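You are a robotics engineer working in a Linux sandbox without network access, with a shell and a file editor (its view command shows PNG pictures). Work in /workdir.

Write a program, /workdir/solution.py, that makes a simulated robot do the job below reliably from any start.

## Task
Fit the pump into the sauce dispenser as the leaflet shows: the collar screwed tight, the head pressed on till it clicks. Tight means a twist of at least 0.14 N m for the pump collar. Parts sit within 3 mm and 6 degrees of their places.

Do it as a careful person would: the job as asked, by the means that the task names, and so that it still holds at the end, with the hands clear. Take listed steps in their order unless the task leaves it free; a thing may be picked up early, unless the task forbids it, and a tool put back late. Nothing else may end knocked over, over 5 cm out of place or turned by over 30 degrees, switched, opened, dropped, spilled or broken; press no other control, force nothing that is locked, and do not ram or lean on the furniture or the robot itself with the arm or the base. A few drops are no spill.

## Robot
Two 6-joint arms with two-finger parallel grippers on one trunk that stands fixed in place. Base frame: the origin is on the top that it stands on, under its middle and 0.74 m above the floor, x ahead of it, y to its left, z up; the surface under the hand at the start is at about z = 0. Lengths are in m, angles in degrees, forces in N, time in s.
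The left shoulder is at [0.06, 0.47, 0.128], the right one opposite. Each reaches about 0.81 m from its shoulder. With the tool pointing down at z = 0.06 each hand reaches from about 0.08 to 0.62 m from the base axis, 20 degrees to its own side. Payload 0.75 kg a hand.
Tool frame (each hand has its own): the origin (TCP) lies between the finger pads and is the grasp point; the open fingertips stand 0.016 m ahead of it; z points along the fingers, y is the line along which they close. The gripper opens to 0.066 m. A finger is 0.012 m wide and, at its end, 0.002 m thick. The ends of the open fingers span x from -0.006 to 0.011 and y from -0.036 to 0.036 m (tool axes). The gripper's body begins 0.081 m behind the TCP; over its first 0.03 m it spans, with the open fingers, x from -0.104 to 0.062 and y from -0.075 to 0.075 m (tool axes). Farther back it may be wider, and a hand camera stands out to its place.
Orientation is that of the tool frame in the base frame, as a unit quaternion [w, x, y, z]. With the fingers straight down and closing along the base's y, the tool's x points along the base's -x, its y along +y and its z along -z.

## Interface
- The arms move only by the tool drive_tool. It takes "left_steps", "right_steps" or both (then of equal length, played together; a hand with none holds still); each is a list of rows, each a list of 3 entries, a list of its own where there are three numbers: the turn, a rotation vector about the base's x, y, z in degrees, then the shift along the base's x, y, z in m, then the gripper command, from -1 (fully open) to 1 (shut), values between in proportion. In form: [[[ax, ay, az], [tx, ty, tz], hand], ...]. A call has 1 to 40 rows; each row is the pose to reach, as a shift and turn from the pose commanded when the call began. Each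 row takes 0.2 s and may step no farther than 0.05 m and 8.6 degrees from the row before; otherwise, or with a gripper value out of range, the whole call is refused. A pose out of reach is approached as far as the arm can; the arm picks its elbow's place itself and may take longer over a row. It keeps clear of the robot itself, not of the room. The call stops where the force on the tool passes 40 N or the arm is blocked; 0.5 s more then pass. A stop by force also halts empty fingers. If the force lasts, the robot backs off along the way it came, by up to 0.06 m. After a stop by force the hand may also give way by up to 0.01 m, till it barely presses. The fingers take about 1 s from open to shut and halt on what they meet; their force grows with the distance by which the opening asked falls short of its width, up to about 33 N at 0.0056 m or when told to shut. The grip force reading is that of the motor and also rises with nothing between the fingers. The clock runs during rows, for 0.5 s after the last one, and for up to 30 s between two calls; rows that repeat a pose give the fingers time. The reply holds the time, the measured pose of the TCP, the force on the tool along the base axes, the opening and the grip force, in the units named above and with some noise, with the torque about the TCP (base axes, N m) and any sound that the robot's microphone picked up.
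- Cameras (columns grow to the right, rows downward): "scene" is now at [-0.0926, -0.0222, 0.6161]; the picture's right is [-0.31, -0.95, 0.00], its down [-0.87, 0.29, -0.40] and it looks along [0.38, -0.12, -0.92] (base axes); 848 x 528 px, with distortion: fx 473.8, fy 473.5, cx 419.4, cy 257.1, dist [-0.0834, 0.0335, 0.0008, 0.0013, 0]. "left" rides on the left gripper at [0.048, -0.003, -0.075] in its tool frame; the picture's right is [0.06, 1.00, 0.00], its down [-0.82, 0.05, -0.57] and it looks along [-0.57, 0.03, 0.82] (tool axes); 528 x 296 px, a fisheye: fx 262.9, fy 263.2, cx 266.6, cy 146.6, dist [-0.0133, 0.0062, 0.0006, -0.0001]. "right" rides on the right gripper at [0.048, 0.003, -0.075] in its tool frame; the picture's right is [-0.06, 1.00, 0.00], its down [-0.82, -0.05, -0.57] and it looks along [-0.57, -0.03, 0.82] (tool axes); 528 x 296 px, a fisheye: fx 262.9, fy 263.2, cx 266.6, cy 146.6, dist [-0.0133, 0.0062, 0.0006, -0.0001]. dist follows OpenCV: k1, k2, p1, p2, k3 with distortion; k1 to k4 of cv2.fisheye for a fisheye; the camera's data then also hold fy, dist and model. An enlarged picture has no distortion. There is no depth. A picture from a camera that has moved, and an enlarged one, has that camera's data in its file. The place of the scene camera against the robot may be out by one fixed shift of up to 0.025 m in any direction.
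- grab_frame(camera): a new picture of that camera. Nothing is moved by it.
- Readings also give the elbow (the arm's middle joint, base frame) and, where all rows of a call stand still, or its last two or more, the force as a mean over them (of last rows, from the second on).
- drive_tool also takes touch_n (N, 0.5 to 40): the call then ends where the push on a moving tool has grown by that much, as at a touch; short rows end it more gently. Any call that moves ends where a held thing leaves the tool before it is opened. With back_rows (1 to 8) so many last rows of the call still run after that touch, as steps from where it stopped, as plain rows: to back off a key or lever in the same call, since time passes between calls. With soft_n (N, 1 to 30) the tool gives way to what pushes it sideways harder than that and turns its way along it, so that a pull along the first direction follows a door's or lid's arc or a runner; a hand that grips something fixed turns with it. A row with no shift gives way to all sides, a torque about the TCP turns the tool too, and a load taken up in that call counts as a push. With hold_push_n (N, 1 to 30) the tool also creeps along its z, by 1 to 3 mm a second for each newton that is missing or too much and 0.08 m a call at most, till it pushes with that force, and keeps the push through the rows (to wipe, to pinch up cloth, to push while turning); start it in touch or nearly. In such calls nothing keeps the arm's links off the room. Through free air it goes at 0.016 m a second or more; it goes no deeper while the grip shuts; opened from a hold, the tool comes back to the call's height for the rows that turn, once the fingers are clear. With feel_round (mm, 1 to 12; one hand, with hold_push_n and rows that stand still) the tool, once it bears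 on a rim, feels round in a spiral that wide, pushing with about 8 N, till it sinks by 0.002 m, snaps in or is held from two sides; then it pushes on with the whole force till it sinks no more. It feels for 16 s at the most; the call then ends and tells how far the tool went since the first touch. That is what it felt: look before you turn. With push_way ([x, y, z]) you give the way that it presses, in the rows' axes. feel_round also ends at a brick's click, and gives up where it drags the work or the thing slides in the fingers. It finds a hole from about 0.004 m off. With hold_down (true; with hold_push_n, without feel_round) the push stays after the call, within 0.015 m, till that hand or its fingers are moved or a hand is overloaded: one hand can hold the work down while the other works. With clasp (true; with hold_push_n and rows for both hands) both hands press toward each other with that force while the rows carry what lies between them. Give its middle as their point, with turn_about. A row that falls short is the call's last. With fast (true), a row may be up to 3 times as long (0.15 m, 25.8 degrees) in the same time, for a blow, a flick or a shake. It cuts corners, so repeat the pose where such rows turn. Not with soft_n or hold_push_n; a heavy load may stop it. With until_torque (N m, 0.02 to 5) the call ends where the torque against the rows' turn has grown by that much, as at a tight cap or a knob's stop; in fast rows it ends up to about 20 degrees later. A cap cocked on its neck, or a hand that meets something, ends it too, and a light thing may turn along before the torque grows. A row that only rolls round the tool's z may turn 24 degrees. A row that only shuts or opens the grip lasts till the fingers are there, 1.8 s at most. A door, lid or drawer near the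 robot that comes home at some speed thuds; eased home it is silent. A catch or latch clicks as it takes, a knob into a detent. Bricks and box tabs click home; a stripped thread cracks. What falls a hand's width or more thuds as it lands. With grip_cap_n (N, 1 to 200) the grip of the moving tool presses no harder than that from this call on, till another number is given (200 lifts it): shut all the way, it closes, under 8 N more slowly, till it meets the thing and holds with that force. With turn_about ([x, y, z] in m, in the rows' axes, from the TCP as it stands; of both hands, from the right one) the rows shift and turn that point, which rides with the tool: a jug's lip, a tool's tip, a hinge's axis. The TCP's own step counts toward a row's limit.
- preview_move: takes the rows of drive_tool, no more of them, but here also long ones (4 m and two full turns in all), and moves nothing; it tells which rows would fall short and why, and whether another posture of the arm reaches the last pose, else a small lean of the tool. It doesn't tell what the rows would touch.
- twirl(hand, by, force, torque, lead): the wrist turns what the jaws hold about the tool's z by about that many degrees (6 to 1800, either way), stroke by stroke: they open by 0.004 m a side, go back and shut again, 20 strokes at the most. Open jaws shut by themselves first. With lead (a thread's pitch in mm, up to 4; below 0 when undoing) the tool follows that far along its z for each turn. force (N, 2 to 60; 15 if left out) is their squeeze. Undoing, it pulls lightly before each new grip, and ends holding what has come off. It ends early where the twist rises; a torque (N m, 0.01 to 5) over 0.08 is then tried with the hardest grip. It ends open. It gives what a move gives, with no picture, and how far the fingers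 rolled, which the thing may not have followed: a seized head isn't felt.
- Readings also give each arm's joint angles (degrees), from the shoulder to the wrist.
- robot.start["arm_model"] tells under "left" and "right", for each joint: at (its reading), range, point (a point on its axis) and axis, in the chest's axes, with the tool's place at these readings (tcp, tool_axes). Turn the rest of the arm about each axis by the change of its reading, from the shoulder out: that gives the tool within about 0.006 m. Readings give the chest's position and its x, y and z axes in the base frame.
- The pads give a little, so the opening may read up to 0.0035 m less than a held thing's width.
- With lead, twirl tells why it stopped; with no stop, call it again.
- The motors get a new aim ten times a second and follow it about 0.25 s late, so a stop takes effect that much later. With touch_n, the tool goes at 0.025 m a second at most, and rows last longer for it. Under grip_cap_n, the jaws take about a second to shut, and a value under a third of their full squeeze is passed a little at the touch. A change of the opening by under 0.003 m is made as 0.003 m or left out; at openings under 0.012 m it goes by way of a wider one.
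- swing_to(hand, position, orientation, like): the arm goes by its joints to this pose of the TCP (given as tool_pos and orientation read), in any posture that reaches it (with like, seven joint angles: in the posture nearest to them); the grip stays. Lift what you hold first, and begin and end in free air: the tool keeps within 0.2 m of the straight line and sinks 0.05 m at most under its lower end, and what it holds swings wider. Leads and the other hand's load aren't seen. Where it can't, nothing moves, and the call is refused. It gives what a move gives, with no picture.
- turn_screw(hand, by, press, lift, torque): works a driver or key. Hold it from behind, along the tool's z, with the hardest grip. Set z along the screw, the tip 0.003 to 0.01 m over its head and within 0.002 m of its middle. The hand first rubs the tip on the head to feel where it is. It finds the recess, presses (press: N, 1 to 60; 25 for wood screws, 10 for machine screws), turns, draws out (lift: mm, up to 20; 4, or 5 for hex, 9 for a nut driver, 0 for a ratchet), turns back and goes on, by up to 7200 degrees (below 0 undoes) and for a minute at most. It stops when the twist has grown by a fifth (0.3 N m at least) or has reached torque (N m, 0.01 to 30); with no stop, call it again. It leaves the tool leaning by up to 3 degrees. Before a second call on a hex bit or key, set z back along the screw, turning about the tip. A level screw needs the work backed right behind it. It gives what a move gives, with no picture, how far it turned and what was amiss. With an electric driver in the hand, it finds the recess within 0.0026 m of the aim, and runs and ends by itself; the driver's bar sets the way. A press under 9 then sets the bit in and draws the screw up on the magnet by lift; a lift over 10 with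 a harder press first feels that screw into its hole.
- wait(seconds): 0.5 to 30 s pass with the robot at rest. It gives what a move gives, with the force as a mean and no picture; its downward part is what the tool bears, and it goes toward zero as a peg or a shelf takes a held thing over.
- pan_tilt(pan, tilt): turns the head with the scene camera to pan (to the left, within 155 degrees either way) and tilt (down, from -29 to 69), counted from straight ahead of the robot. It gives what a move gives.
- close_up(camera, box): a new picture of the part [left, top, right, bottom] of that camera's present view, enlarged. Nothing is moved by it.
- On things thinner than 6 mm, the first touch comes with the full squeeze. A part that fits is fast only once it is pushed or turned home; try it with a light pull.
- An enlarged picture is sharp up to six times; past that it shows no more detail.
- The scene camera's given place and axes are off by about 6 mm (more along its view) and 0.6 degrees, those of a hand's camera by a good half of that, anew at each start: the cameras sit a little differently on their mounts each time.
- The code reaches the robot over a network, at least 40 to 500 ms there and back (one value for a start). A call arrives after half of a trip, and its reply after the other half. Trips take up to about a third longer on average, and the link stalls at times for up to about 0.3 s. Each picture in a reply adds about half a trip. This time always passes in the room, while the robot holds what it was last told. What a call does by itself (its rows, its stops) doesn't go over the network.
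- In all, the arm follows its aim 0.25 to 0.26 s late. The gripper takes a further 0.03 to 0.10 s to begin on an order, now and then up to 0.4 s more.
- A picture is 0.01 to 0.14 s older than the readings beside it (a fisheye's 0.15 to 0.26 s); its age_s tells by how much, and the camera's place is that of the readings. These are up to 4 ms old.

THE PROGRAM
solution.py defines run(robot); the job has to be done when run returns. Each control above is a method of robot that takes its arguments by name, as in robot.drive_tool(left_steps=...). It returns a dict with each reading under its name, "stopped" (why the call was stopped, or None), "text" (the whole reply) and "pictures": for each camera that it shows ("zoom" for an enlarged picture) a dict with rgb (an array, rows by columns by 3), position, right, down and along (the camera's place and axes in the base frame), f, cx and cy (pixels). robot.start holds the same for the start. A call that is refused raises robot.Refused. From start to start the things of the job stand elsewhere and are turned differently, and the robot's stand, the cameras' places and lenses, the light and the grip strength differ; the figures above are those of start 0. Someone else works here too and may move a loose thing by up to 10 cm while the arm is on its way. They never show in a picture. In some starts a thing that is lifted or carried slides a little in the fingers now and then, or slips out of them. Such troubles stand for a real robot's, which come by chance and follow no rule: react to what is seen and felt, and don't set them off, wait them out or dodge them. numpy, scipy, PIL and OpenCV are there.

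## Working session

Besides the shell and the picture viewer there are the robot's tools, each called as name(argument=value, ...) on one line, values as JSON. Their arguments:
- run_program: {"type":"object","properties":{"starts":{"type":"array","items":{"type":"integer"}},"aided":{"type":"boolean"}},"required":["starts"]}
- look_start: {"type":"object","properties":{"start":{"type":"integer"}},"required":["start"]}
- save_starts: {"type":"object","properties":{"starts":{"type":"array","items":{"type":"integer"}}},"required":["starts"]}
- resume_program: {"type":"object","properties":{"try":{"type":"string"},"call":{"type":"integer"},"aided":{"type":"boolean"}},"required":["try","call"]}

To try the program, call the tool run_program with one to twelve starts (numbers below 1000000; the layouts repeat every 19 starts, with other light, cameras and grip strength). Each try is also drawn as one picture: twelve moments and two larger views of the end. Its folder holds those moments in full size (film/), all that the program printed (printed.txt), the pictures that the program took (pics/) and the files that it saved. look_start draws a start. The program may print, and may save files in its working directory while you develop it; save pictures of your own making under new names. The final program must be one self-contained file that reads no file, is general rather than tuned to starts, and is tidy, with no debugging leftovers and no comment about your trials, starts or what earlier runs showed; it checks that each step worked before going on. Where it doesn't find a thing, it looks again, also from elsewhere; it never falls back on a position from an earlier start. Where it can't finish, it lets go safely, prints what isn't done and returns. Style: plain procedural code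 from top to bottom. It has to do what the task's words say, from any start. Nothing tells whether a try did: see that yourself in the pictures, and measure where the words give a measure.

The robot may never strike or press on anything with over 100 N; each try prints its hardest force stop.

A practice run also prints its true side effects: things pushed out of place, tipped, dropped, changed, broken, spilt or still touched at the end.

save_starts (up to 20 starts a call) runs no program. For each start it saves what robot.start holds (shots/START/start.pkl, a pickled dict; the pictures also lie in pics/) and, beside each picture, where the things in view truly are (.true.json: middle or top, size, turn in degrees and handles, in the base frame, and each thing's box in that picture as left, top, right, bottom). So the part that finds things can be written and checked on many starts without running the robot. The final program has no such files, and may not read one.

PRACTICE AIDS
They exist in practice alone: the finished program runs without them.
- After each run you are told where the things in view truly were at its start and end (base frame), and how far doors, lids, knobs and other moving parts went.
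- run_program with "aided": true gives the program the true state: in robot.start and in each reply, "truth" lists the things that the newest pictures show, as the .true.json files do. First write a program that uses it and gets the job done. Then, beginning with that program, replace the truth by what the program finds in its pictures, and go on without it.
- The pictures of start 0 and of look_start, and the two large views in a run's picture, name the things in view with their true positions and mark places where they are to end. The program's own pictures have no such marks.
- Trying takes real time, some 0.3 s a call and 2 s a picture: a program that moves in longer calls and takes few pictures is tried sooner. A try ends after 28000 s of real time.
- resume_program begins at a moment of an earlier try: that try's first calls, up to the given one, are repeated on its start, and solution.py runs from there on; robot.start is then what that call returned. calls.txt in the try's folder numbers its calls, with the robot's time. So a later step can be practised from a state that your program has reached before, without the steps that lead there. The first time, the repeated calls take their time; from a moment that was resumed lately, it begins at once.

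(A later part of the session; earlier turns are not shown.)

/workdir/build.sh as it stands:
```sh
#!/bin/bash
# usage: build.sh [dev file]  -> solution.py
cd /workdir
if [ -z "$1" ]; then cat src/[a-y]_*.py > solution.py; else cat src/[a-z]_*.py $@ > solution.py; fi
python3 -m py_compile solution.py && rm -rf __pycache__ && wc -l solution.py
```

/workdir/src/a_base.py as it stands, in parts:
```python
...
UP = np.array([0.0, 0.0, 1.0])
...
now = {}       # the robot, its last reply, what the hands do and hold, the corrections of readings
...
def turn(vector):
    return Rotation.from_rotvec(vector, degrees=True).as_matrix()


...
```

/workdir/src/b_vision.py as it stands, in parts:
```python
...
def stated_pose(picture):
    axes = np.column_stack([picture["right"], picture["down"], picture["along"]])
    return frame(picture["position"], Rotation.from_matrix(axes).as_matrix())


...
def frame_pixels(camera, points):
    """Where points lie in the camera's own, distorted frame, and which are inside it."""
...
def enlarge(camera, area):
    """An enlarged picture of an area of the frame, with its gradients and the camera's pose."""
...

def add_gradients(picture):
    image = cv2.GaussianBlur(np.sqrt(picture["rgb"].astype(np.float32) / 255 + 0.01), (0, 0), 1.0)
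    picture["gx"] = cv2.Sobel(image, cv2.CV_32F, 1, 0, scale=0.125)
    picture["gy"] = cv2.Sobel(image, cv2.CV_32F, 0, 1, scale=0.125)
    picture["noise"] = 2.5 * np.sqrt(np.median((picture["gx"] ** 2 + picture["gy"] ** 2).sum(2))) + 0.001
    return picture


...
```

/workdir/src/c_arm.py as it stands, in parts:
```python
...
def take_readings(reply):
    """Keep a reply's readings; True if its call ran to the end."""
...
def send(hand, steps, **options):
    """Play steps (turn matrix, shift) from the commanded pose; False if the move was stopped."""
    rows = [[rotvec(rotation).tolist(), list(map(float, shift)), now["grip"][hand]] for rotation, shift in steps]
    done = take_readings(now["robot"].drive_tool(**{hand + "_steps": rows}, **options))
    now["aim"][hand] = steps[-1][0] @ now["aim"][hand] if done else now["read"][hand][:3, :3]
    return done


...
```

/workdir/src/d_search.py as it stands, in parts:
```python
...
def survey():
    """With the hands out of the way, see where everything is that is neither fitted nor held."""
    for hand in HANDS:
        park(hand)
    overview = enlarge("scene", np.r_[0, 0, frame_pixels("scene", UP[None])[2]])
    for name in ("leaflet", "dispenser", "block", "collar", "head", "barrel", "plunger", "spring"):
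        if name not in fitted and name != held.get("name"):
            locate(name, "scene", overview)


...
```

```bash
cd /workdir; cat src/e_plan.py src/g_run.py src/z_debug.py
```

```text
# ---------------------------------------------------------------- planning
# height: where the pads cross the part's axis; depth: how far along the tool that point lies; width: the
# part's width there; pitch: the tool's liked lean from the part's axis. The rest are heights of the part's
# foot over the table: where it is centred by sight, the steps by which it is then lowered, and its seat.

WAYS = {
    "barrel": dict(height=106, depth=9.5, width=32, pitch=25, centred=(128, 84), lowered=(62, 30), seat=28),
    "spring": dict(height=30, depth=9, width=20, pitch=25, centred=(146,), lowered=(134, 123), seat=76),
    "plunger": dict(height=39, depth=8, width=13, pitch=25, centred=(146,), lowered=(133, 119), seat=116),
    "collar": dict(height=24, depth=5, width=53, pitch=25, centred=(183, 146, 134), lowered=(118,), seat=115),
    "head": dict(height=13.5, depth=8, width=34, pitch=20, centred=(187, 179), lowered=(), seat=164.5),
}
PITCHES = (0, 12, 25, 35, 45, 55, 65)


def grasp_for(name, heading, pitch):
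    """The tool's pose on a part, in the part's frame."""
    way, rotation = WAYS[name], tool_rotation(heading, pitch)
    pad = [0.5 if name == "collar" else 2.5, 0, way["depth"]]
    return frame((UP * way["height"] - rotation @ pad) * MM, rotation)


def on_dispenser(height, yaw=0):
    """The pose of a part on the dispenser's axis, with its foot so many mm over the table."""
    return things["dispenser"] @ spin(yaw) @ rise(height * MM)


def strain(hand, poses, around, width, margin=0.0):
    """How ill a run of tool poses suits the arm: 0 and up, infinite where it can't be done."""
    cost, last = 0, None
    for T in poses:
        q = joints_for(hand, T)
        if q is None or (last is not None and np.abs(q - last).max() > 70):
            return np.inf
        gap = clearance(hand, q, around, width) - margin
        if gap < 0.002:
            return np.inf
        cost = max(cost, (max(0, 0.03 - gap) / 0.012) ** 2 + (max(0, 55 - q[2]) / 15) ** 2
                   + (max(0, 32 - q[4]) / 9) ** 2 + (q[3] / 70) ** 2 + (q[5] / 130) ** 4)
        last = q
    return cost


def pick_poses(T):
    """For a grasp pose T: the tool's poses to look from, to grip at and to lift to."""
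    return [T @ rise(-0.055), T, rise(0.045) @ T]


def place_poses(name, yaw, grasp):
    """The tool's poses to look from, to enter at and to let go at."""
    way = WAYS[name]
    entry = on_dispenser(way["centred"][0] + 8, yaw) @ grasp
    end = on_dispenser(min(way["lowered"], default=way["seat"] - 15), yaw) @ grasp
    return [frame(0.045 * unit(entry[:3, 0] * [1, 1, 0]) + 0.005 * UP) @ entry, entry, end]


def best_seat(name, hand, grasp, around):
    """The least strain with which the hand sets the part in, and the part's turn on the dispenser for it."""
    width = WAYS[name]["width"] * MM + 0.012
    return min((strain(hand, place_poses(name, yaw, grasp), around, width), yaw)
               for yaw in ([0] if name == "head" else range(0, 360, 15)))


def plans(name):
    """Ways to take a part and set it in, the best first, as (cost, hand, grasp)."""
    around, found = obstacles(name), []
    for hand, pitch in product(HANDS, PITCHES):
        lean = (abs(pitch - WAYS[name]["pitch"]) / 20) ** 2
        common = None if name == "head" else best_seat(name, hand, grasp_for(name, 0, pitch), around)[0]
        for heading in range(0, 360, 15):
            if common == np.inf or (name == "head" and abs(np.cos(np.radians(heading))) > 0.75):
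                continue
            grasp = grasp_for(name, heading, pitch)
            cost = lean + strain(hand, pick_poses(things[name] @ grasp), around, OPEN)
            if cost < np.inf:
                cost += best_seat(name, hand, grasp, around)[0] if common is None else common
            if cost < np.inf:
                found.append((cost, hand, grasp))
    return sorted(found, key=lambda plan: plan[0])


def stroke_plans():
    """Ways to turn the collar, the best first, as (cost, hand, the tool's pitch, its first heading, the arc)."""
    around, found = obstacles(), []
    headings = np.arange(720, 0, -10)
    for hand, pitch in product(HANDS, (0, 8, 15, 22, 30, 40)):
        free = []
        for heading in headings[:36]:
            q = joints_for(hand, things["dispenser"] @ fitted["collar"] @ grasp_for("collar", heading, pitch))
            free.append(q is not None and q[2] > 36 and abs(q[5]) < 150 and 20 < q[4] < 119
                        and clearance(hand, q, around, fingertips=False) > 0.015)
        run = 0
        for heading, is_free in zip(headings, free * 2):
            run = (run + 1) * is_free
            if run > 6:
                arc = 10 * (run - 1)
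                found.append((600 / arc + pitch / 6 + (hand != now["hand"]) / 2, hand, pitch, heading + arc, arc))
    return sorted(found)


# ------------------------------------------------------------------ the job

def begin(robot):
    """Take in the first readings, and lift the hands over everything on the table."""
    for record in (now, things, fitted, held):
        record.clear()
    pictures = robot.start["pictures"]
    now.update(robot=robot, read={}, grip=dict.fromkeys(HANDS, -1.0), skew=dict.fromkeys(HANDS, np.eye(4)),
               scene_error=np.eye(4), scene_stated=stated_pose(pictures["scene"]), checked=set(), hand="left")
    take_readings(robot.start)
    now["aim"] = {hand: now["read"][hand][:3, :3] for hand in HANDS}
    now["stated_mount"] = {hand: inv(now["read"][hand]) @ stated_pose(pictures[hand]) for hand in HANDS}
    now["mount"] = dict(now["stated_mount"])


def calibrate():
    """Check the three cameras against the robot's own body, and clear the scene camera's view."""
    for hand in HANDS:
        calibrated = calibrate_mount(hand)
        glide(hand, rise(max(0, 0.31 - tool_pose(hand)[2, 3])) @ tool_pose(hand), 0.03)
        park(hand)
        need(calibrated or calibrate_mount(hand), f"the {hand} camera does not show the fingers")
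    now["scene_stated"] = stated_pose(now["robot"].pan_tilt(pan=0, tilt=69)["pictures"]["scene"])
    need(calibrate_scene(), "the scene camera does not show the foot of its mast")


def back_off():
    """After trouble: get the working hand free, without letting go of a part that it holds."""
    hand = now["hand"]
    now["checked"].discard(hand)
    if not still_held():
        set_grip(hand, OPEN)
    if tool_pose(hand)[2, 3] < 0.25:
        lift(hand)


def attempt(step, *arguments):
    """Carry out a step, beginning it again after trouble; True if it has worked."""
    for _ in range(6):
        try:
            step(*arguments)
            return True
        except (RuntimeError, now["robot"].Refused) as trouble:
            print(f"Trouble: {trouble}.")
            back_off()
    return False


def run(robot):
    begin(robot)
    steps = [("checking the cameras", calibrate),
             ("putting the barrel in", fit_part, "barrel"),
             ("putting the spring in", fit_part, "spring"),
             ("putting the plunger in", fit_part, "plunger"),
             ("putting the collar on", fit_part, "collar"),
             ("screwing the collar tight", screw_collar),
             ("pressing the head on", fit_head)]
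    while steps and attempt(*steps[0][1:]):
        steps.pop(0)
    if still_held():
        put_back()
    for hand in HANDS:
        park(hand)
    if steps:
        print("Not done: " + ", ".join(step[0] for step in steps) + ".")
    else:
        print("The pump is fitted: the collar is tight and the head has clicked on.")


# ---- development hooks
import json, pickle, time, traceback
from PIL import Image
np.set_printoptions(precision=4,suppress=True,linewidth=200)
DBG={'n':0,'t0':time.time()}
_print=print
_log=open('log.txt','a')
def print(*a,**k):
    _print(*a,**k,file=_log); _log.flush()
    if a and isinstance(a[0],str) and a[0].startswith(('Not done','The pump','Trouble')): _print(*a)
def label(model):
    return '+'.join(next((k for k,v in SHAPES.items() if v is s),'other')[:4] for s,_ in model)
def mmv(v): return np.round(np.array(v)*1e3,1).tolist()
_match=match
def match(model,T,picture,span,doubt,blockers=()):
    t=time.process_time(); U,q=_match(model,T,picture,span,doubt,blockers)
    if picture is not None:
        DBG['n']+=1
        pickle.dump(dict(jpg=cv2.imencode('.jpg',picture['rgb'],[1,95])[1],model=model,T=T,U=U,q=q,span=span,doubt=doubt,blockers=blockers,name=label(model),cam={k:picture[k] for k in('T','f','cx','cy','camera')}),open('ov_%03d.pkl'%DBG['n'],'wb'))
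    print('    m#%d'%DBG['n'],picture and picture['camera'],label(model),'q %.2f'%q,'d',mmv(U[:3,3]-T[:3,3]),'rot',rotvec(U[:3,:3]@T[:3,:3].T).round(1).tolist(),'t=%.0f'%now['reply']['time'],'(%.1fs)'%(time.process_time()-t))
    return U,q
class Spy:
    def __init__(s,r): s.r=r; s.start=r.start; s.Refused=r.Refused; s.n=0
    def __getattr__(s,k):
        def f(**kw):
            s.n+=1; r=getattr(s.r,k)(**kw)
            if r.get('truth'): DBG['truth']=r['truth']
            extra={a:b for a,b in r.items() if a not in s.start and a not in('truth',) and 'joints allow' not in a and 'of its own' not in a and 'mean force' not in a and a!='stops so far'}
            if extra or r.get('stopped'): print('  call',s.n,k,r.get('stopped'),extra)
            return r
        return f
def truth(name):
    for t in DBG.get('truth') or ():
        if name in t['name']: return {k:t[k] for k in('centre','yaw','tilt','foot_top_z')}
def traced(name,after=None,before=False):
    f=globals()[name]
    def g(*a,**k):
        args=[x for x in a if isinstance(x,(str,int,float))]
        if before: print('>',name,args,'call',now['robot'].n,'t=%.0f real=%.0f'%(now['reply']['time'],time.time()-DBG['t0']))
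        r=f(*a,**k)
        if after: print('  <',name,args,after(r,*a))
        return r
    globals()[name]=g
def state(hand):
    r=now['reply']; return 'p %s F %s tw %.3f w %.1f/%.0f q6 %.0f'%(mmv(tool_pose(hand)[:3,3]),r[hand+'_contact_force'],twist(hand),opening(hand)*1e3,r[hand+'_finger_force'],r[hand+'_joint angles'][-1])
def rel(T):
    D=inv(things['dispenser'])@T; return 'rel %s tilt %s yaw %.1f'%(mmv(D[:3,3]),np.degrees(D[:2,2]).round(1),bearing(D[:,0]))
def snapshot():
    pickle.dump(dict(now={k:v for k,v in now.items() if k not in('robot','reply')},things=things,fitted=fitted,held=held,start=now['robot'].start),open('state_%d.pkl'%now['robot'].n,'wb'))
    return ''
for n in ('fit_part','screw_collar','fit_head','take','set_in','put_back','check_hand','back_off','find_label','press_home','let_go','check_seated'): traced(n,before=True)
traced('survey',lambda r:{k:mmv(v[:3,3])+[round(bearing(v[:,0]))] for k,v in things.items()})
traced('attempt',lambda r,*a:(r,snapshot()))
traced('plans',lambda r,n:[(round(c,1),h,round(angle_between(g[:3,2],-UP)),joints_for(h,things[n]@g).round().tolist()) for c,h,g in r[:1]])
traced('stroke_plans',lambda r:r[:1])
traced('see_dispenser',lambda r,h,s:(rel(held_pose()) if held else '')+' skew %s %s '%(mmv(now['skew'][h][:3,3]),rotvec(now['skew'][h][:3,:3]).round(1))+state(h)+(' TRUTH %s'%truth(held['name']) if held and DBG.get('truth') else ''))
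traced('see_part',lambda r,h,n,z:(None if r is None else rel(r),truth(n)))
traced('close_in',lambda r,n,h,g,T:'err %s %s '%(mmv((inv(tool_pose(h))@r@g)[:3,3]),rotvec((inv(tool_pose(h))@r@g)[:3,:3]).round(1))+state(h))
traced('roll',lambda r,h,a:state(h)); traced('bear_down',lambda r,h,*a:state(h)+' lean %s'%np.degrees(tool_pose(h)[:2,2]).round(1))
traced('read_label',lambda r,p:(r,bearing(things['dispenser'][:,0])))
_travel=travel
def travel(h,T):
    r=_travel(h,T)
    if not r: print('  travel FAILED',h,mmv(T[:3,3]),state(h))
    return r
_run=run
def run(robot):
    try: _run(Spy(robot))
    except Exception: print(traceback.format_exc()); raise
    print('end real=%.0f'%(time.time()-DBG['t0']),'calls',now['robot'].n,'t',now['reply']['time'])
def resume(robot,path):
    S=pickle.load(open(path,'rb')); robot=Spy(robot); first=robot.start; robot.start=S['start']
    now.update(S['now'],robot=robot); things.update(S['things']); fitted.update(S['fitted']); held.update(S['held']); take_readings(first)
    return robot
```

```bash
cd /workdir; cat src/f_steps.py
```

```text
# ------------------------------------------------------ the hands' own eyes

def sight(hand, name, T, span):
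    """A free-standing part as the hand's camera sees it near T."""
    picture = picture_of(hand, extent(model_of(name), T), span)
    around = in_the_way(name, "block")
    if T[2, 3] > 0.015 and "block" in things and norm(T[:2, 3] - things["block"][:2, 3]) < 0.1:
        around.append((SHAPES["block"], T @ rise(-0.026)))
    seen, quality = match(model_of(name), T, picture, span, (15, 15, 1 if name == "spring" else 2, 8), around)
    if quality < SEEN:
        things.pop(name, None)
    need(quality >= SEEN, f"the {name} is not where it was")
    return seen


def gripping(hand, name):
    return abs(opening(hand) / MM + 1.6 - WAYS[name]["width"]) < 3


def still_held():
    """Note if the fingers have lost their part."""
    if held and not gripping(held["hand"], held["name"]):
        held.clear()
    return bool(held)


def see_held(picture=None):
    """Measure how the part lies in the fingers."""
    need(still_held(), "the part has slipped out of the fingers")
    name, hand = held["name"], held["hand"]
    picture = picture or picture_of(hand, extent(model_of(name), held_pose()), 0.012)
    for span, doubt in ((0.005, (3, 3, 1.5, 3)), (0.015, (8, 8, 12, 12))):
        seen, quality = match(model_of(name), held_pose(), picture, span, doubt, in_the_way(name))
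        if quality >= SEEN:
            held["pose"] = inv(tool_pose(hand)) @ seen
            return
    need(False, f"the {name} does not show clearly in the fingers")


def see_dispenser(hand, span):
    """Look at the dispenser, and at the part in the hand, and correct the hand's readings by it; the picture."""
    model, T = model_of("dispenser"), things["dispenser"]
    points = extent(model, T)
    if held:
        points = np.vstack([points, extent(model_of(held["name"]), held_pose())])
    picture = picture_of(hand, points[points[:, 2] > 0.08], span)
    need(picture, "the dispenser is out of the hand's view")
    if held:
        see_held(picture)
    doubt = (15, 15, 4, 4) if span > 0.01 else (5, 5, 1.5, 1.5)
    seen, quality = match(model, T, picture, span, doubt, in_the_way("dispenser"))
    need(quality > 0.42 and register(hand, seen, T), "the dispenser is not where it was")
    return dict(picture, T=camera_pose(hand))


def check_hand(hand):
    """Find out how far a hand's readings are off, from a look at the dispenser."""
    if hand not in now["checked"]:
        need(go_and_look(viewpoints(on_dispenser(150)[:3, 3], 0.22, [hand])), "the hand can't look at the dispenser")
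        see_dispenser(hand, 0.03)
        now["checked"].add(hand)


def offset(T, height, yaw=0):
    """How a pose lies from one on the dispenser's axis: sideways and in height (mm), in tilt and turn (degrees)."""
    D = inv(on_dispenser(height, yaw)) @ T
    return norm(D[:2, 3]) / MM, D[2, 3] / MM, angle_between(D[:3, 2], UP), bearing(D[:3, 0])


def see_part(hand, name, height):
    """The pose of a part that was left on the dispenser at about a height; None if it does not show there."""
    fitted.pop(name, None)
    picture = picture_of(hand, extent(model_of(name), on_dispenser(height)), 0.012)
    seen, quality = match(model_of(name), on_dispenser(height), picture, 0.006, (1, 6, 1.5, 8), in_the_way(name))
    return seen if quality >= SEEN else None


def find_label():
    """Turn the dispenser's pose so that its -y face is the one with the label, which the spout is to stand over."""
    T = things["dispenser"]
    picture = picture_of("scene", extent(model_of("dispenser"), T), 0.05)
    if picture and read_label(picture):
        return
    for side in (1, -1):
        point, outward = apply(T, [0, 0.08 * side, 0.06]), side * T[:3, 1]
        views = [(cost, hand, V) for cost, hand, V in viewpoints(point, 0.28)
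                 if unit((V @ now["mount"][hand])[:3, 3] - point) @ outward > 0.33]
        hand = go_and_look(views)
        if hand:
            see_dispenser(hand, 0.03)
            if read_label(picture_of(hand, np.array([point]), 0.08)):
                return
    need(False, "the label can't be made out")


# ------------------------------------------------------------ handling parts

SEEN = 0.33


def close_in(name, hand, grasp, T):
    """Bring the open fingers round a part that stands at T, under the hand's eye, and shut them; its pose."""
    park(HANDS[hand == "left"])
    now["hand"] = hand
    set_grip(hand, OPEN)
    need(travel(hand, pick_poses(T @ grasp)[0]), f"the hand can't get to the {name}")
    seen = sight(hand, name, T, 0.025)
    need(norm(seen[:3, 3] - T[:3, 3]) < 0.025, f"the {name} has been moved")
    need(settle(hand, seen @ grasp @ rise(-0.028), 1.5, 3), "the hand has met something")
    seen = sight(hand, name, seen, 0.008)
    for _ in range(3):
        need(settle(hand, seen @ grasp, 0.8, 1.0), "the hand has met something")
        seen = sight(hand, name, seen, 0.005)
        if (np.abs((inv(tool_pose(hand)) @ seen @ grasp)[:3, 3]) < np.array([2, 1.3, 2]) * MM).all():
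            break
    set_grip(hand, 0)
    need(gripping(hand, name), f"the fingers have not closed on the {name}")
    return seen


def lift(hand):
    """Raise the tool straight up, till what it holds is clear of the table and of the dispenser's stack."""
    height = 0.045
    if held and "dispenser" in things and offset(held_pose(), 0)[0] < 40:
        height = max(0.02, WAYS[held["name"]]["centred"][0] * MM + 0.012 - held_pose()[2, 3])
    return glide(hand, rise(height) @ tool_pose(hand), 0.01)


def take(name):
    find(name)
    ways = plans(name)
    need(ways, f"neither hand can bring the {name} to the dispenser")
    _, hand, grasp = ways[0]
    check_hand(hand)
    origin = things[name]
    seen = close_in(name, hand, grasp, origin)
    held.update(name=name, hand=hand, pose=inv(tool_pose(hand)) @ seen, origin=seen)
    del things[name]
    lift(hand)
    see_held()


def let_go(hand, name):
    """Open the fingers and draw them back along their own length."""
    set_grip(hand, WAYS[name]["width"] * MM + 0.013)
    held.clear()
    glide(hand, tool_pose(hand) @ rise(-0.05), 0.012)
    set_grip(hand, OPEN)


def centre(height, yaw):
    """Bring the held part onto the dispenser's axis at a height, looking after each move."""
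    hand = held["hand"]
    for limit in (0.8, 0.8, 1.0, 1.2, 1.6):
        need(settle(hand, on_dispenser(height, yaw) @ inv(held["pose"]), 0.5, tries=4), "the part has met something")
        see_dispenser(hand, 0.005)
        sideways, up, tilt, _ = offset(held_pose(), height, yaw)
        if sideways < limit and abs(up) < 3 and tilt < 2 * limit:
            return
    need(False, "the part can't be centred")


def set_in(name):
    """Take the held part to the dispenser, centre it and lower it onto its place; its turn there."""
    hand, way = held["hand"], WAYS[name]
    cost, yaw = best_seat(name, hand, inv(held["pose"]), obstacles())
    if cost == np.inf:
        put_back()
    need(cost < np.inf, f"the {name} has to be taken anew")
    arrived = travel(hand, place_poses(name, yaw, inv(held["pose"]))[0])
    need(still_held(), f"the {name} has slipped out of the fingers")
    need(arrived, "the hand can't get to the dispenser")
    see_dispenser(hand, 0.025)
    for height in way["centred"]:
        centre(height, yaw)
    for height in way["lowered"]:
        moved = glide(hand, on_dispenser(height, yaw) @ inv(held["pose"]), 0.005)
        see_dispenser(hand, 0.005)
        sideways, up, _, _ = offset(held_pose(), height, yaw)
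        need(moved and sideways < 3.5 and up < 5, f"the {name} does not go in")


def put_back():
    """Set the held part down where it was taken."""
    name, hand = held["name"], held["hand"]
    T = held["origin"] @ inv(held["pose"])
    if travel(hand, rise(0.04) @ T) and still_held():
        settle(hand, rise(0.012) @ T)
        glide(hand, rise(-0.001) @ T, 0.004)
        things[name] = held["origin"]
        let_go(hand, name)


def check_seated(hand, name):
    """Look whether a part that was let go sits in its place; if it sits amiss, it is to be taken again."""
    seat = WAYS[name]["seat"]
    if name == "spring":
        go_and_look(viewpoints(on_dispenser(150)[:3, 3], 0.16, [hand], (0, 6, 12)))
    see_dispenser(hand, 0.015)
    seen = see_part(hand, name, seat)
    need(seen is not None, f"the {name} is not to be seen in its place")
    sideways, up, tilt, _ = offset(seen, seat)
    if sideways > 2.5 or abs(up) > 3.5 or tilt > 5:
        things[name] = seen
        need(False, f"the {name} sits amiss")
    fitted[name] = rise(seat * MM)


# ---------------------------------------------------------------- the steps

def fit_part(name):
    """Take a part, set it on the dispenser and see that it sits."""
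    survey()
    find("dispenser")
    if not still_held():
        take(name)
    hand = held["hand"]
    set_in(name)
    let_go(hand, name)
    check_seated(hand, name)


def twist(hand):
    """The torque (N m) with which the last joint turns the tool clockwise."""
    return -now["read"][hand][:3, 2] @ now["reply"][hand + "_ft_torque"]


def roll(hand, angle):
    return send(hand, [(turn(now["aim"][hand][:, 2] * angle), np.zeros(3))] * 3)


def tighten(hand, friction):
    """Turn the gripped collar on by small steps, with a firmer and firmer grip, till it bears the full twist."""
    for force in (12, 16, 22):
        set_grip(hand, 0, force)
        for _ in range(6):
            if not roll(hand, 1.5):
                return False
            if twist(hand) - friction > TWIST:
                return True
    return False


TWIST, THREAD, COLLAR_HOME = 0.26, 3, 105.7


def collar_height(hand):
    """Look at the dispenser and measure how far down the collar has got."""
    see_dispenser(hand, 0.006)
    last = fitted["collar"]
    seen = see_part(hand, "collar", last[2, 3] / MM)
    fitted["collar"] = last if seen is None else rise(offset(seen, 0)[1] * MM)
    need(seen is not None, "the collar is not to be seen on the neck")
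    return fitted["collar"][2, 3] / MM


def screw_collar():
    """Run the collar down the neck, stroke by stroke with a light grip, and tighten it."""
    survey()
    ways = stroke_plans()
    need(ways, "neither hand can turn the collar")
    _, hand, pitch, first, arc = ways[0]
    now["hand"] = hand

    def pose(angle):
        return things["dispenser"] @ fitted["collar"] @ rise(-THREAD * MM * angle / 360) @ grasp_for(
            "collar", first - angle, pitch)

    set_grip(hand, OPEN)
    need(travel(hand, rise(0.07) @ pose(0)), "the hand can't get to the collar")
    see_dispenser(hand, 0.028)
    settle(hand, rise(0.045) @ pose(0), 1.5, 3)
    for _ in range(1700 // arc + 3):
        collar_height(hand)
        need(settle(hand, pose(0), 1.0), "the hand has met something")
        roll(hand, 3)
        friction = twist(hand)
        set_grip(hand, 0, 8)
        need(gripping(hand, "collar"), "the fingers have not closed on the collar")
        angles = np.linspace(3, arc, arc // 7 + 1)[1:]
        stroke = [pose(angle) for angle in angles]
        ran_free = drive(hand, stroke, until_torque=0.12)
        turned = angles[np.argmin([norm(rotvec(T[:3, :3] @ tool_pose(hand)[:3, :3].T)) for T in stroke])]
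        low = fitted["collar"][2, 3] / MM - THREAD * turned / 360 < COLLAR_HOME + 1.5
        tight = (low or not ran_free) and tighten(hand, friction)
        set_grip(hand, OPEN)
        if tight:
            break
        fitted["collar"] = rise(-THREAD * MM * turned / 360) @ fitted["collar"]
        drive(hand, [pose(0) @ inv(grasp_for("collar", first, pitch)) @ grasp_for("collar", first - angle, pitch)
                     for angle in np.linspace(turned, 0, int(turned // 7) + 2)[1:]])
    fitted["collar"] = rise(COLLAR_HOME * MM) if tight else fitted["collar"]
    glide(hand, rise(0.05) @ tool_pose(hand), 0.012)
    need(tight, "the collar does not come tight")
    need(abs(collar_height(hand) - COLLAR_HOME) < 2, "the collar has stopped short of its seat")
    fitted["collar"] = rise(COLLAR_HOME * MM)


def bear_down(hand, T, depth):
    """Shift the command by a depth (m), and steer the yielding arm back onto the line and the lean of T."""
    at = tool_pose(hand)
    goal = frame(at[:3, 3] + (T[:3, 3] - at[:3, 3]) * [0.7, 0.7, 0] - depth * UP, T[:3, :3])
    return drive(hand, line(at, goal, 0.002))


def press_home(hand):
    """Press the held head down till it clicks, then take the load off again."""
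    T, pressed, clicked = tool_pose(hand), 0, False
    rest = (offset(held_pose(), WAYS["head"]["seat"])[1] + 2) * MM
    while pressed < 0.11 and not clicked:
        moved = bear_down(hand, T, 0.004)
        clicked = "snap" in str(now["reply"].get("heard")) or "click" in str(now["reply"].get("heard"))
        pressed += 0.004
        if not moved:
            return clicked
    steps = int(max(0, pressed - rest) / 0.008) + 1
    for _ in range(steps):
        bear_down(hand, T, (rest - pressed) / steps)
    return clicked


def aim_spout(hand):
    """Turn the gripped head on its stem till the spout stands over the label."""
    for _ in range(3):
        see_dispenser(hand, 0.008)
        error = offset(held_pose(), 0)[3]
        if abs(error) < 1.2:
            return
        glide(hand, things["dispenser"] @ spin(-error) @ inv(things["dispenser"]) @ tool_pose(hand))


def fit_head():
    """Set the head on the stem, press it on till it clicks, and see that it sits with the spout over the label."""
    survey()
    find("dispenser")
    if not still_held():
        find_label()
        take("head")
    hand = held["hand"]
    set_in("head")
    need(press_home(hand), "the head has not clicked")
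    aim_spout(hand)
    let_go(hand, "head")
    check_seated(hand, "head")
```

```bash
cd /workdir; python3 - <<'E'
import re
p='src/g_run.py'; s=open(p).read()
s=s.replace('''    now["scene_stated"] = stated_pose(now["robot"].pan_tilt(pan=0, tilt=69)["pictures"]["scene"])
''','''    take_readings(now["robot"].pan_tilt(pan=0, tilt=69))
    whole_scene()
''')
open(p,'w').write(s)
p='src/d_search.py'; s=open(p).read()
s=s.replace('''    overview = enlarge("scene", np.r_[0, 0, frame_pixels("scene", UP[None])[2]])
''','''    overview = whole_scene()
''')
open(p,'w').write(s)
p='src/b_vision.py'; s=open(p).read()
s=s.replace('''def add_gradients(picture):''','''def whole_scene():
    return enlarge("scene", np.r_[0, 0, frame_pixels("scene", UP[None])[2]])


def add_gradients(picture):''')
open(p,'w').write(s)
E
./build.sh dev/none.py; cat dev/none.py; cat dev/mont.py; cat dev/sp1.py | head -40; cat dev/off.py; ls runs | tail -5
```

```text
1440 solution.py

import sys,glob
from PIL import Image,ImageDraw
def mont(files,out,cols=4,size=400):
    rows=(len(files)+cols-1)//cols
    ims=[Image.open(f).convert('RGB') for f in files]
    h=max(int(size*i.height/i.width) for i in ims)
    M=Image.new('RGB',(cols*size,rows*h))
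    for k,(f,i) in enumerate(zip(files,ims)):
        i=i.resize((size,int(size*i.height/i.width)),Image.LANCZOS); ImageDraw.Draw(i).text((3,3),f.split('/')[-1],fill=(255,255,0)); M.paste(i,(k%cols*size,k//cols*h))
    M.save(out)
if __name__=='__main__':
    d=sys.argv[1]; cols=int(sys.argv[2]); size=int(sys.argv[3])
    fs=[]
    for a in sys.argv[4:]:
        if a[0]=='p': fs+=sorted(glob.glob(f'{d}/pics/{int(a[1:]):03d}_*.png'))
        elif a[0]=='f': fs+=sorted(glob.glob(f'{d}/film/*'))[int(a[1:]):int(a[1:])+1]
        elif '-' in a:
            for n in range(int(a.split('-')[0]),int(a.split('-')[1])+1): fs+=sorted(glob.glob(f'{d}/ov_{n:03d}_*.jpg'))
        else: fs+=sorted(glob.glob(f'{d}/ov_{int(a):03d}_*.jpg'))
    mont(fs,'pics/m.png',cols,size)
from dev.off import *
import cv2,glob
from PIL import Image
ns=load_core(); globals().update(ns); np.set_printoptions(precision=2,suppress=True,linewidth=200)
def rec(run,n):
    d=pickle.load(open(f'runs/{run}/ov_{n:03d}.pkl','rb'))
    if 'rgb' not in d:
        fs=glob.glob(f'runs/{run}/pics/*_zoom.json')
        f=min(fs,key=lambda f:(lambda j:abs(j['f']-d['cam']['f'])+1e3*norm(np.array(j['position'])-d['cam']['T'][:3,3]))(json.load(open(f))))
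        d['rgb']=np.array(Image.open(f[:-4]+'png').convert('RGB'))
    return d,add_gradients(dict(d['cam'],rgb=d['rgb']))
def draw(p,model,T,blockers=(),k=2):
    im=cv2.resize((255*(p['rgb']/255.)**0.8).astype(np.uint8),None,fx=k,fy=k,interpolation=cv2.INTER_CUBIC)
    for u in outline(model,T,p,blockers)[1]: cv2.circle(im,tuple(((u+.5)*k-.5).round().astype(int).tolist()),1,(0,255,0),-1)
    return im
if __name__=='__main__':
    from dev.vis import montage
    ims=[]
    for run,n in (('010_start15',22),('010_start11',22)):
        d,p=rec(run,n); im=cv2.resize(p['rgb'],None,fx=2,fy=2,interpolation=cv2.INTER_CUBIC); ims.append(im[:,150:950])
        print(bearing(d['T'][:,0]),apply(inv(d['U']),p['T'][:3,3])*1e3,p['f'])
    montage(ims,2,'pics/m.png')
import pickle,json,sys,time
import numpy as np
def load_core(extra=''):
    import glob
    ns={}; exec(compile(''.join(open(f).read() for f in sorted(glob.glob('src/[a-y]_*.py')))+extra,'core','exec'),ns); return ns
class Fake:
    def __init__(s,start): s.start=start
def truths(s):
    T={}
    for c in ['scene','left','right']:
        for t in json.load(open(f'shots/{s}/pics/000_{c}.true.json'))['things']: T[t['name'].split()[-1]]=t
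    return T
def setup(ns,s,fill=True):
    d=pickle.load(open(f'shots/{s}/start.pkl','rb')); now=ns['now']; now.clear(); ns['things'].clear(); ns['fitted'].clear()
    now.update(robot=Fake(d),reply=d,grip={'left':-1,'right':-1},read={},skew={'left':np.eye(3),'right':np.eye(3)}); ns['take_readings'](d)
    out={}
    for n,t in truths(s).items():
        T=ns['frame']([*t['centre'][:2],t['foot_top_z'][0]],ns['rz'](t['yaw']))
        out[n]=T@ns['frame']([0,0.0275,0]) if n=='head' else T
    if 'block' not in out: out['block']=ns['rise'](-0.026)@out['spring']
    if fill: ns['things'].update(out)
    return out
021_start14
021_start15
021_start16
021_start17
021_start18
```

run_program(starts=[0,1,2], aided=true)

```text
start 0: the program crashed; ended at 64 s after 65 calls; force stops 0; side effects: sp barrel is still touched; picture: runs/022_start0/film.png
truly, at the start (base frame, m): sauce dispenser middle [0.205, -0.024, 0.06], turned -114.0 degrees; pump barrel middle [0.296, 0.135, 0.056], turned -8.0 degrees; pump spring middle [0.136, 0.194, 0.046], turned -64.0 degrees; pump plunger middle [0.162, 0.14, 0.055], turned -64.0 degrees; pump collar middle [0.17, -0.195, 0.019], turned 84.0 degrees; pump head middle [0.075, -0.256, 0.012], turned -94.0 degrees; pump leaflet middle [0.469, 0.251, 0.133], turned -80.0 degrees; pump parts block middle [0.136, 0.194, 0.018], turned -64.0 degrees
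truly, at the end (base frame, m): sauce dispenser middle [0.205, -0.024, 0.06], turned -114.0 degrees; pump barrel middle [0.206, -0.023, 0.185], turned -14.0 degrees; pump spring middle [0.136, 0.194, 0.046], turned -64.0 degrees; pump plunger middle [0.162, 0.14, 0.055], turned -64.0 degrees; pump collar middle [0.17, -0.195, 0.019], turned 84.0 degrees; pump head middle [0.075, -0.256, 0.012], turned -94.0 degrees; pump parts block middle [0.136, 0.194, 0.018], turned -64.0 degrees; pump leaflet middle [0.469, 0.251, 0.133], turned -80.0 degrees
Traceback (most recent call last):
  File "solution.py", line 1433, in run
    try: _run(Spy(robot))
         ~~~~^^^^^^^^^^^^
  File "solution.py", line 1354, in run
    while steps and attempt(*steps[0][1:]):
                    ~~~~~~~^^^^^^^^^^^^^^^
  File "solution.py", line 1405, in g
    r=f(*a,**k)
  File "solution.py", line 1337, in attempt
    step(*arguments)
    ~~~~^^^^^^^^^^^^
  File "solution.py", line 1405, in g
    r=f(*a,**k)
  File "solution.py", line 1167, in fit_part
    set_in(name)
    ~~~~~~^^^^^^
  File "solution.py", line 1405, in g
    r=f(*a,**k)
  File "solution.py", line 1124, in set_in
    centre(height, yaw)
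    ~~~~~~^^^^^^^^^^^^^
  File "solution.py", line 1104, in centre
    need(settle(hand, on_dispenser(height, yaw) @ inv(held["pose"]), 0.5, tries=4), "the part has met something")
         ~~~~~~^^^^^^^^^^^^^^^^^^^^^^^^^^^^^^^^^^^^^^^^^^^^^^^^^^^^^^^^^^^^^^^^^^^
  File "solution.py", line 603, in settle
    if not drive(hand, [frame(at[:3, 3] + (shift * [0.8, 0.8, 0.6]).clip(-0.004, 0.004),
           ~~~~~^^^^^^^^^^^^^^^^^^^^^^^^^^^^^^^^^^^^^^^^^^^^^^^^^^^^^^^^^^^^^^^^^^^^^^^^
  File "solution.py", line 573, in drive
    if not send(hand, [(lead @ G[:3, :3] @ now["aim"][hand].T, G[:3, 3] - start[:3, 3]) for G in goals], **options):
           ~~~~^^^^^^^^^^^^^^^^^^^^^^^^^^^^^^^^^^^^^^^^^^^^^^^^^^^^^^^^^^^^^^^^^^^^^^^^^^^^^^^^^^^^^^^^^^^^^^^^^^^^
  File "solution.py", line 561, in send
    rows = [[rotvec(rotation).tolist(), list(map(float, shift)), now["grip"][hand]] for rotation, shift in steps]
             ~~~~~~^^^^^^^^^^
  File "solution.py", line 51, in rotvec
    return Rotation.from_matrix(rotation).as_rotvec(degrees=True)
           ~~~~~~~~~~~~~~~~~~~~^^^^^^^^^^
  File "scipy/spatial/transform/_rotation.pyx", line 1143, in scipy.spatial.transform._rotation.Rotation.from_matrix
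ValueError: Non-positive determinant (left-handed or null coordinate frame) in rotation matrix 0: [[ 2.0395e+72 -2.5142e+73 -6.4801e+73]
 [-2.5142e+73  3.0994e+74  7.9883e+74]
 [-6.4801e+73  7.9883e+74  2.0589e+75]].

start 1: the program crashed; ended at 91 s after 65 calls; force stops 0; side effects: sp barrel is still touched; picture: runs/022_start1/film.png
truly, at the start (base frame, m): sauce dispenser middle [0.321, 0.011, 0.06], turned -87.0 degrees; pump barrel middle [0.391, 0.254, 0.056], turned 174.0 degrees; pump spring middle [0.335, 0.194, 0.046], turned -105.0 degrees; pump plunger middle [0.32, 0.136, 0.055], turned -105.0 degrees; pump collar middle [0.197, -0.374, 0.019], turned 153.0 degrees; pump head middle [0.304, -0.121, 0.012], turned -43.0 degrees; pump parts block middle [0.335, 0.194, 0.018], turned -105.0 degrees; pump leaflet middle [0.601, 0.182, 0.133], turned -90.0 degrees
truly, at the end (base frame, m): sauce dispenser middle [0.321, 0.011, 0.06], turned -87.0 degrees; pump barrel middle [0.323, 0.01, 0.145], turned 146.0 degrees; pump spring middle [0.335, 0.194, 0.046], turned -104.0 degrees; pump plunger middle [0.32, 0.136, 0.055], turned -104.0 degrees; pump collar middle [0.197, -0.374, 0.019], turned 153.0 degrees; pump head middle [0.304, -0.121, 0.012], turned -43.0 degrees; pump parts block middle [0.335, 0.194, 0.018], turned -104.0 degrees; pump leaflet middle [0.601, 0.182, 0.133], turned -90.0 degrees
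Traceback (most recent call last):
  File "solution.py", line 1433, in run
    try: _run(Spy(robot))
         ~~~~^^^^^^^^^^^^
  File "solution.py", line 1354, in run
    while steps and attempt(*steps[0][1:]):
                    ~~~~~~~^^^^^^^^^^^^^^^
  File "solution.py", line 1405, in g
    r=f(*a,**k)
  File "solution.py", line 1337, in attempt
    step(*arguments)
    ~~~~^^^^^^^^^^^^
  File "solution.py", line 1405, in g
    r=f(*a,**k)
  File "solution.py", line 1167, in fit_part
    set_in(name)
    ~~~~~~^^^^^^
  File "solution.py", line 1405, in g
    r=f(*a,**k)
  File "solution.py", line 1124, in set_in
    centre(height, yaw)
    ~~~~~~^^^^^^^^^^^^^
  File "solution.py", line 1104, in centre
    need(settle(hand, on_dispenser(height, yaw) @ inv(held["pose"]), 0.5, tries=4), "the part has met something")
         ~~~~~~^^^^^^^^^^^^^^^^^^^^^^^^^^^^^^^^^^^^^^^^^^^^^^^^^^^^^^^^^^^^^^^^^^^
  File "solution.py", line 603, in settle
    if not drive(hand, [frame(at[:3, 3] + (shift * [0.8, 0.8, 0.6]).clip(-0.004, 0.004),
           ~~~~~^^^^^^^^^^^^^^^^^^^^^^^^^^^^^^^^^^^^^^^^^^^^^^^^^^^^^^^^^^^^^^^^^^^^^^^^
  File "solution.py", line 573, in drive
    if not send(hand, [(lead @ G[:3, :3] @ now["aim"][hand].T, G[:3, 3] - start[:3, 3]) for G in goals], **options):
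           ~~~~^^^^^^^^^^^^^^^^^^^^^^^^^^^^^^^^^^^^^^^^^^^^^^^^^^^^^^^^^^^^^^^^^^^^^^^^^^^^^^^^^^^^^^^^^^^^^^^^^^^^
  File "solution.py", line 561, in send
    rows = [[rotvec(rotation).tolist(), list(map(float, shift)), now["grip"][hand]] for rotation, shift in steps]
             ~~~~~~^^^^^^^^^^
  File "solution.py", line 51, in rotvec
    return Rotation.from_matrix(rotation).as_rotvec(degrees=True)
           ~~~~~~~~~~~~~~~~~~~~^^^^^^^^^^
  File "scipy/spatial/transform/_rotation.pyx", line 1143, in scipy.spatial.transform._rotation.Rotation.from_matrix
ValueError: Non-positive determinant (left-handed or null coordinate frame) in rotation matrix 0: [[ 1.4360e+103 -1.9745e+103 -3.6744e+103]
 [-1.9745e+103  2.7148e+103  5.0521e+103]
 [-3.6744e+103  5.0521e+103  9.4017e+103]].

start 2: the program crashed; ended at 67 s after 64 calls; force stops 0; side effects: sp barrel is still touched; picture: runs/022_start2/film.png
truly, at the start (base frame, m): sauce dispenser middle [0.156, -0.06, 0.06], turned 52.0 degrees; pump barrel middle [0.027, 0.114, 0.056], turned 105.0 degrees; pump spring middle [0.243, 0.188, 0.046], turned -92.0 degrees; pump plunger middle [0.241, 0.128, 0.055], turned -92.0 degrees; pump collar middle [0.34, -0.136, 0.019], turned 126.0 degrees; pump head middle [0.119, -0.252, 0.012], turned 74.0 degrees; pump leaflet middle [0.424, 0.28, 0.133], turned -98.0 degrees; pump parts block middle [0.243, 0.188, 0.018], turned -92.0 degrees
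truly, at the end (base frame, m): sauce dispenser middle [0.156, -0.06, 0.06], turned 52.0 degrees; pump barrel middle [0.157, -0.06, 0.183], turned 111.0 degrees; pump spring middle [0.243, 0.188, 0.046], turned -92.0 degrees; pump plunger middle [0.241, 0.128, 0.055], turned -92.0 degrees; pump collar middle [0.34, -0.136, 0.019], turned 126.0 degrees; pump head middle [0.119, -0.252, 0.012], turned 74.0 degrees; pump parts block middle [0.243, 0.188, 0.018], turned -92.0 degrees
Traceback (most recent call last):
  File "solution.py", line 1433, in run
    try: _run(Spy(robot))
         ~~~~^^^^^^^^^^^^
  File "solution.py", line 1354, in run
    while steps and attempt(*steps[0][1:]):
                    ~~~~~~~^^^^^^^^^^^^^^^
  File "solution.py", line 1405, in g
    r=f(*a,**k)
  File "solution.py", line 1337, in attempt
    step(*arguments)
    ~~~~^^^^^^^^^^^^
  File "solution.py", line 1405, in g
    r=f(*a,**k)
  File "solution.py", line 1167, in fit_part
    set_in(name)
    ~~~~~~^^^^^^
  File "solution.py", line 1405, in g
    r=f(*a,**k)
  File "solution.py", line 1124, in set_in
    centre(height, yaw)
    ~~~~~~^^^^^^^^^^^^^
  File "solution.py", line 1104, in centre
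    need(settle(hand, on_dispenser(height, yaw) @ inv(held["pose"]), 0.5, tries=4), "the part has met something")
         ~~~~~~^^^^^^^^^^^^^^^^^^^^^^^^^^^^^^^^^^^^^^^^^^^^^^^^^^^^^^^^^^^^^^^^^^^
  File "solution.py", line 603, in settle
    if not drive(hand, [frame(at[:3, 3] + (shift * [0.8, 0.8, 0.6]).clip(-0.004, 0.004),
           ~~~~~^^^^^^^^^^^^^^^^^^^^^^^^^^^^^^^^^^^^^^^^^^^^^^^^^^^^^^^^^^^^^^^^^^^^^^^^
  File "solution.py", line 573, in drive
    if not send(hand, [(lead @ G[:3, :3] @ now["aim"][hand].T, G[:3, 3] - start[:3, 3]) for G in goals], **options):
           ~~~~^^^^^^^^^^^^^^^^^^^^^^^^^^^^^^^^^^^^^^^^^^^^^^^^^^^^^^^^^^^^^^^^^^^^^^^^^^^^^^^^^^^^^^^^^^^^^^^^^^^^
  File "solution.py", line 561, in send
    rows = [[rotvec(rotation).tolist(), list(map(float, shift)), now["grip"][hand]] for rotation, shift in steps]
             ~~~~~~^^^^^^^^^^
  File "solution.py", line 51, in rotvec
    return Rotation.from_matrix(rotation).as_rotvec(degrees=True)
           ~~~~~~~~~~~~~~~~~~~~^^^^^^^^^^
  File "scipy/spatial/transform/_rotation.pyx", line 1143, in scipy.spatial.transform._rotation.Rotation.from_matrix
ValueError: Non-positive determinant (left-handed or null coordinate frame) in rotation matrix 0: [[ 1.1727e+111 -2.1636e+111  1.2008e+111]
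 [-2.1636e+111  3.9919e+111 -2.2155e+111]
 [ 1.2008e+111 -2.2155e+111  1.2296e+111]].
```

```bash
cd /workdir; python3 - <<'E'
p='src/c_arm.py'; s=open(p).read()
s=s.replace('''now["aim"][hand] = steps[-1][0] @ now["aim"][hand] if done''','''now["aim"][hand] = turn(rows[-1][0]) @ now["aim"][hand] if done''')
open(p,'w').write(s)
E
./build.sh dev/none.py; cat runs/022_start0/log.txt | cut -c1-260 | head -70
```

```text
1440 solution.py
    m#1 left othe q 0.92 d [1.9, 0.6, -1.8] rot [0.2, -0.0, -0.3] t=0 (0.4s)
    m#2 right othe q 0.92 d [0.9, -1.2, -3.5] rot [-0.1, 0.1, -0.0] t=4 (0.4s)
    m#3 scene othe q 0.78 d [-5.8, -23.0, 5.9] rot [-0.0, -0.0, -0.0] t=10 (0.1s)
  < attempt [] (True, '')
> fit_part ['barrel'] call 9 t=10 real=23
    m#4 scene leaf q 0.73 d [1.4, 1.1, -1.6] rot [0.4, 0.1, 0.3] t=10 (0.1s)
    m#5 scene disp q 0.88 d [0.1, -1.2, -0.3] rot [-0.6, -0.2, -0.2] t=10 (0.6s)
    m#6 scene bloc q 0.98 d [0.7, 0.1, -2.3] rot [-0.4, -0.2, -0.2] t=10 (0.3s)
    m#7 scene coll q 0.71 d [-2.9, 1.5, 6.2] rot [-1.5, -1.0, -0.0] t=10 (0.4s)
    m#8 scene head q 0.83 d [-1.1, 0.6, 2.6] rot [-0.8, -0.4, -0.3] t=10 (0.3s)
    m#9 scene barr q 0.75 d [11.9, 2.9, -0.5] rot [-0.4, -0.5, -0.0] t=10 (0.5s)
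    m#10 scene plun q 0.75 d [0.4, 0.5, -1.1] rot [-0.6, -0.1, -0.0] t=10 (0.4s)
    m#11 scene spri q 0.75 d [0.3, 0.7, -1.0] rot [-0.5, -0.1, -0.0] t=10 (0.4s)
  < survey [] {'leaflet': [467.8, 249.6, 0.0, -80], 'dispenser': [206.1, -24.4, 0.0, -114], 'block': [136.3, 193.1, 0.0, -64], 'collar': [171.0, -197.1, 0.0, 0], 'head': [102.7, -259.8, 0.0, -93], 'barrel': [296.3, 133.9, 0.0, 0], 'plunger': [162.2, 139.3, 26.
> take ['barrel'] call 18 t=10 real=51
  < plans ['barrel'] [(np.float64(2.5), 'left', 25, [-54.0, -1.0, 117.0, -4.0, 39.0, 9.0])]
> check_hand ['left'] call 18 t=10 real=52
    m#12 left disp q 0.86 d [-11.7, -22.4, 5.2] rot [-3.0, 0.9, 2.2] t=22 (0.7s)
  < see_dispenser ['left', 0.03]  skew [5.5, 12.3, 0.3] [-1.3  2.7  2.4] p [197.2, 40.7, 267.5] F [-3.3, 11.1, -5.9] tw -0.013 w 66.0/0 q6 -2
    m#13 left barr q 0.70 d [2.6, 9.0, -1.5] rot [-0.3, 0.0, -0.0] t=26 (0.8s)
    m#14 left barr q 0.68 d [0.6, -1.3, 1.5] rot [0.2, 0.0, -0.0] t=29 (0.8s)
    m#15 left barr q 0.66 d [0.4, -0.5, 1.2] rot [-0.1, -0.1, 0.0] t=36 (0.5s)
    m#16 left barr q 0.67 d [0.2, -0.0, 0.2] rot [0.0, -0.0, -0.0] t=37 (0.7s)
  < close_in ['barrel', 'left'] err [0.2, -0.9, -0.2] [-0.  -0.4  0.4] p [300.0, 143.1, 117.1] F [0.3, 0.7, 1.1] tw 0.055 w 30.6/33 q6 -8
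    m#17 left barr q 0.53 d [0.0, 2.0, -0.9] rot [0.9, 0.4, -0.0] t=41 (0.4s)
> set_in ['barrel'] call 40 t=41 real=109
    m#18 left barr q 0.58 d [0.2, -0.8, -0.2] rot [-0.3, -0.0, -0.0] t=44 (0.3s)
    m#19 left disp q 0.83 d [0.8, 0.3, 3.3] rot [0.2, -0.0, 1.0] t=44 (0.9s)
  < see_dispenser ['left', 0.025] rel [-29.9, -28.6, 144.5] tilt [-1.1 -1. ] yaw 103.7 skew [8.0, 12.3, 3.0] [-0.8  2.5  3.2] p [190.2, 19.2, 261.1] F [-2.7, 10.6, -5.9] tw 0.017 w 30.6/33 q6 10 TRUTH {'centre': [0.187, 0.014, 0.202], 'yaw': -16.0, 'tilt': 2, 
    m#20 left barr q 0.57 d [-0.2, 0.6, 0.1] rot [0.3, 0.1, 0.0] t=48 (0.4s)
    m#21 left disp q 0.90 d [4.2, 3.6, -1.4] rot [-0.0, 0.1, 0.2] t=48 (0.2s)
  < see_dispenser ['left', 0.005] rel [4.4, -2.1, 128.5] tilt [ 0.5 -0.1] yaw 104.7 skew [5.0, 6.9, 2.7] [-0.8  2.5  3.4] p [201.2, -26.8, 245.1] F [-2.8, 11.6, -6.0] tw -0.044 w 30.6/33 q6 11 TRUTH {'centre': [0.202, -0.027, 0.185], 'yaw': -15.0, 'tilt': 0, '
    m#22 left barr q 0.58 d [-0.0, 0.0, 0.0] rot [-0.0, -0.0, -0.0] t=52 (0.3s)
    m#23 left disp q 0.85 d [-0.4, -0.1, 0.1] rot [0.0, -0.0, -0.0] t=52 (0.2s)
  < see_dispenser ['left', 0.005] rel [-0.7, 1.0, 126.7] tilt [-0.3 -0. ] yaw 105.2 skew [5.2, 7.5, 2.7] [-0.8  2.4  3.4] p [206.7, -21.8, 243.2] F [2.4, -9.8, -0.1] tw 0.039 w 30.6/33 q6 10 TRUTH {'centre': [0.207, -0.023, 0.183], 'yaw': -15.0, 'tilt': 1, 'fo
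    m#24 left barr q 0.57 d [0.0, -0.0, 0.0] rot [-0.0, -0.0, -0.0] t=57 (0.4s)
    m#25 left disp q 0.92 d [1.8, 0.7, -0.5] rot [0.1, -0.1, 0.4] t=57 (0.2s)
  < see_dispenser ['left', 0.005] rel [1.4, -0.2, 132.4] tilt [-0.5 -0.2] yaw 104.8 skew [4.9, 6.2, 2.1] [-0.4  2.3  3.7] p [204.6, -22.8, 249.0] F [-2.6, 11.4, -4.9] tw 0.028 w 30.6/34 q6 10 TRUTH {'centre': [0.206, -0.024, 0.188], 'yaw': -14.0, 'tilt': 1, 'f
    m#26 left barr q 0.58 d [-0.0, 0.0, -0.0] rot [0.0, 0.0, -0.0] t=62 (0.3s)
    m#27 left disp q 0.84 d [-1.9, -0.6, 0.5] rot [-0.1, 0.2, -0.5] t=62 (0.2s)
  < see_dispenser ['left', 0.005] rel [-2.0, 0.9, 125.4] tilt [ 0.3 -0. ] yaw 105.5 skew [5.2, 7.5, 2.7] [-0.8  2.4  3.4] p [206.8, -21.6, 242.0] F [-3.0, 12.0, -5.4] tw 0.036 w 30.6/33 q6 11 TRUTH {'centre': [0.207, -0.022, 0.182], 'yaw': -14.0, 'tilt': 0, 'f
Traceback (most recent call last):
  File "solution.py", line 1433, in run
    try: _run(Spy(robot))
         ~~~~^^^^^^^^^^^^
  File "solution.py", line 1354, in run
    while steps and attempt(*steps[0][1:]):
                    ~~~~~~~^^^^^^^^^^^^^^^
  File "solution.py", line 1405, in g
    r=f(*a,**k)
  File "solution.py", line 1337, in attempt
    step(*arguments)
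    ~~~~^^^^^^^^^^^^
  File "solution.py", line 1405, in g
    r=f(*a,**k)
  File "solution.py", line 1167, in fit_part
    set_in(name)
    ~~~~~~^^^^^^
  File "solution.py", line 1405, in g
    r=f(*a,**k)
  File "solution.py", line 1124, in set_in
    centre(height, yaw)
    ~~~~~~^^^^^^^^^^^^^
  File "solution.py", line 1104, in centre
    need(settle(hand, on_dispenser(height, yaw) @ inv(held["pose"]), 0.5, tries=4), "the part has met something")
         ~~~~~~^^^^^^^^^^^^^^^^^^^^^^^^^^^^^^^^^^^^^^^^^^^^^^^^^^^^^^^^^^^^^^^^^^^
  File "solution.py", line 603, in settle
    if not drive(hand, [frame(at[:3, 3] + (shift * [0.8, 0.8, 0.6]).clip(-0.004, 0.004),
           ~~~~~^^^^^^^^^^^^^^^^^^^^^^^^^^^^^^^^^^^^^^^^^^^^^^^^^^^^^^^^^^^^^^^^^^^^^^^^
```

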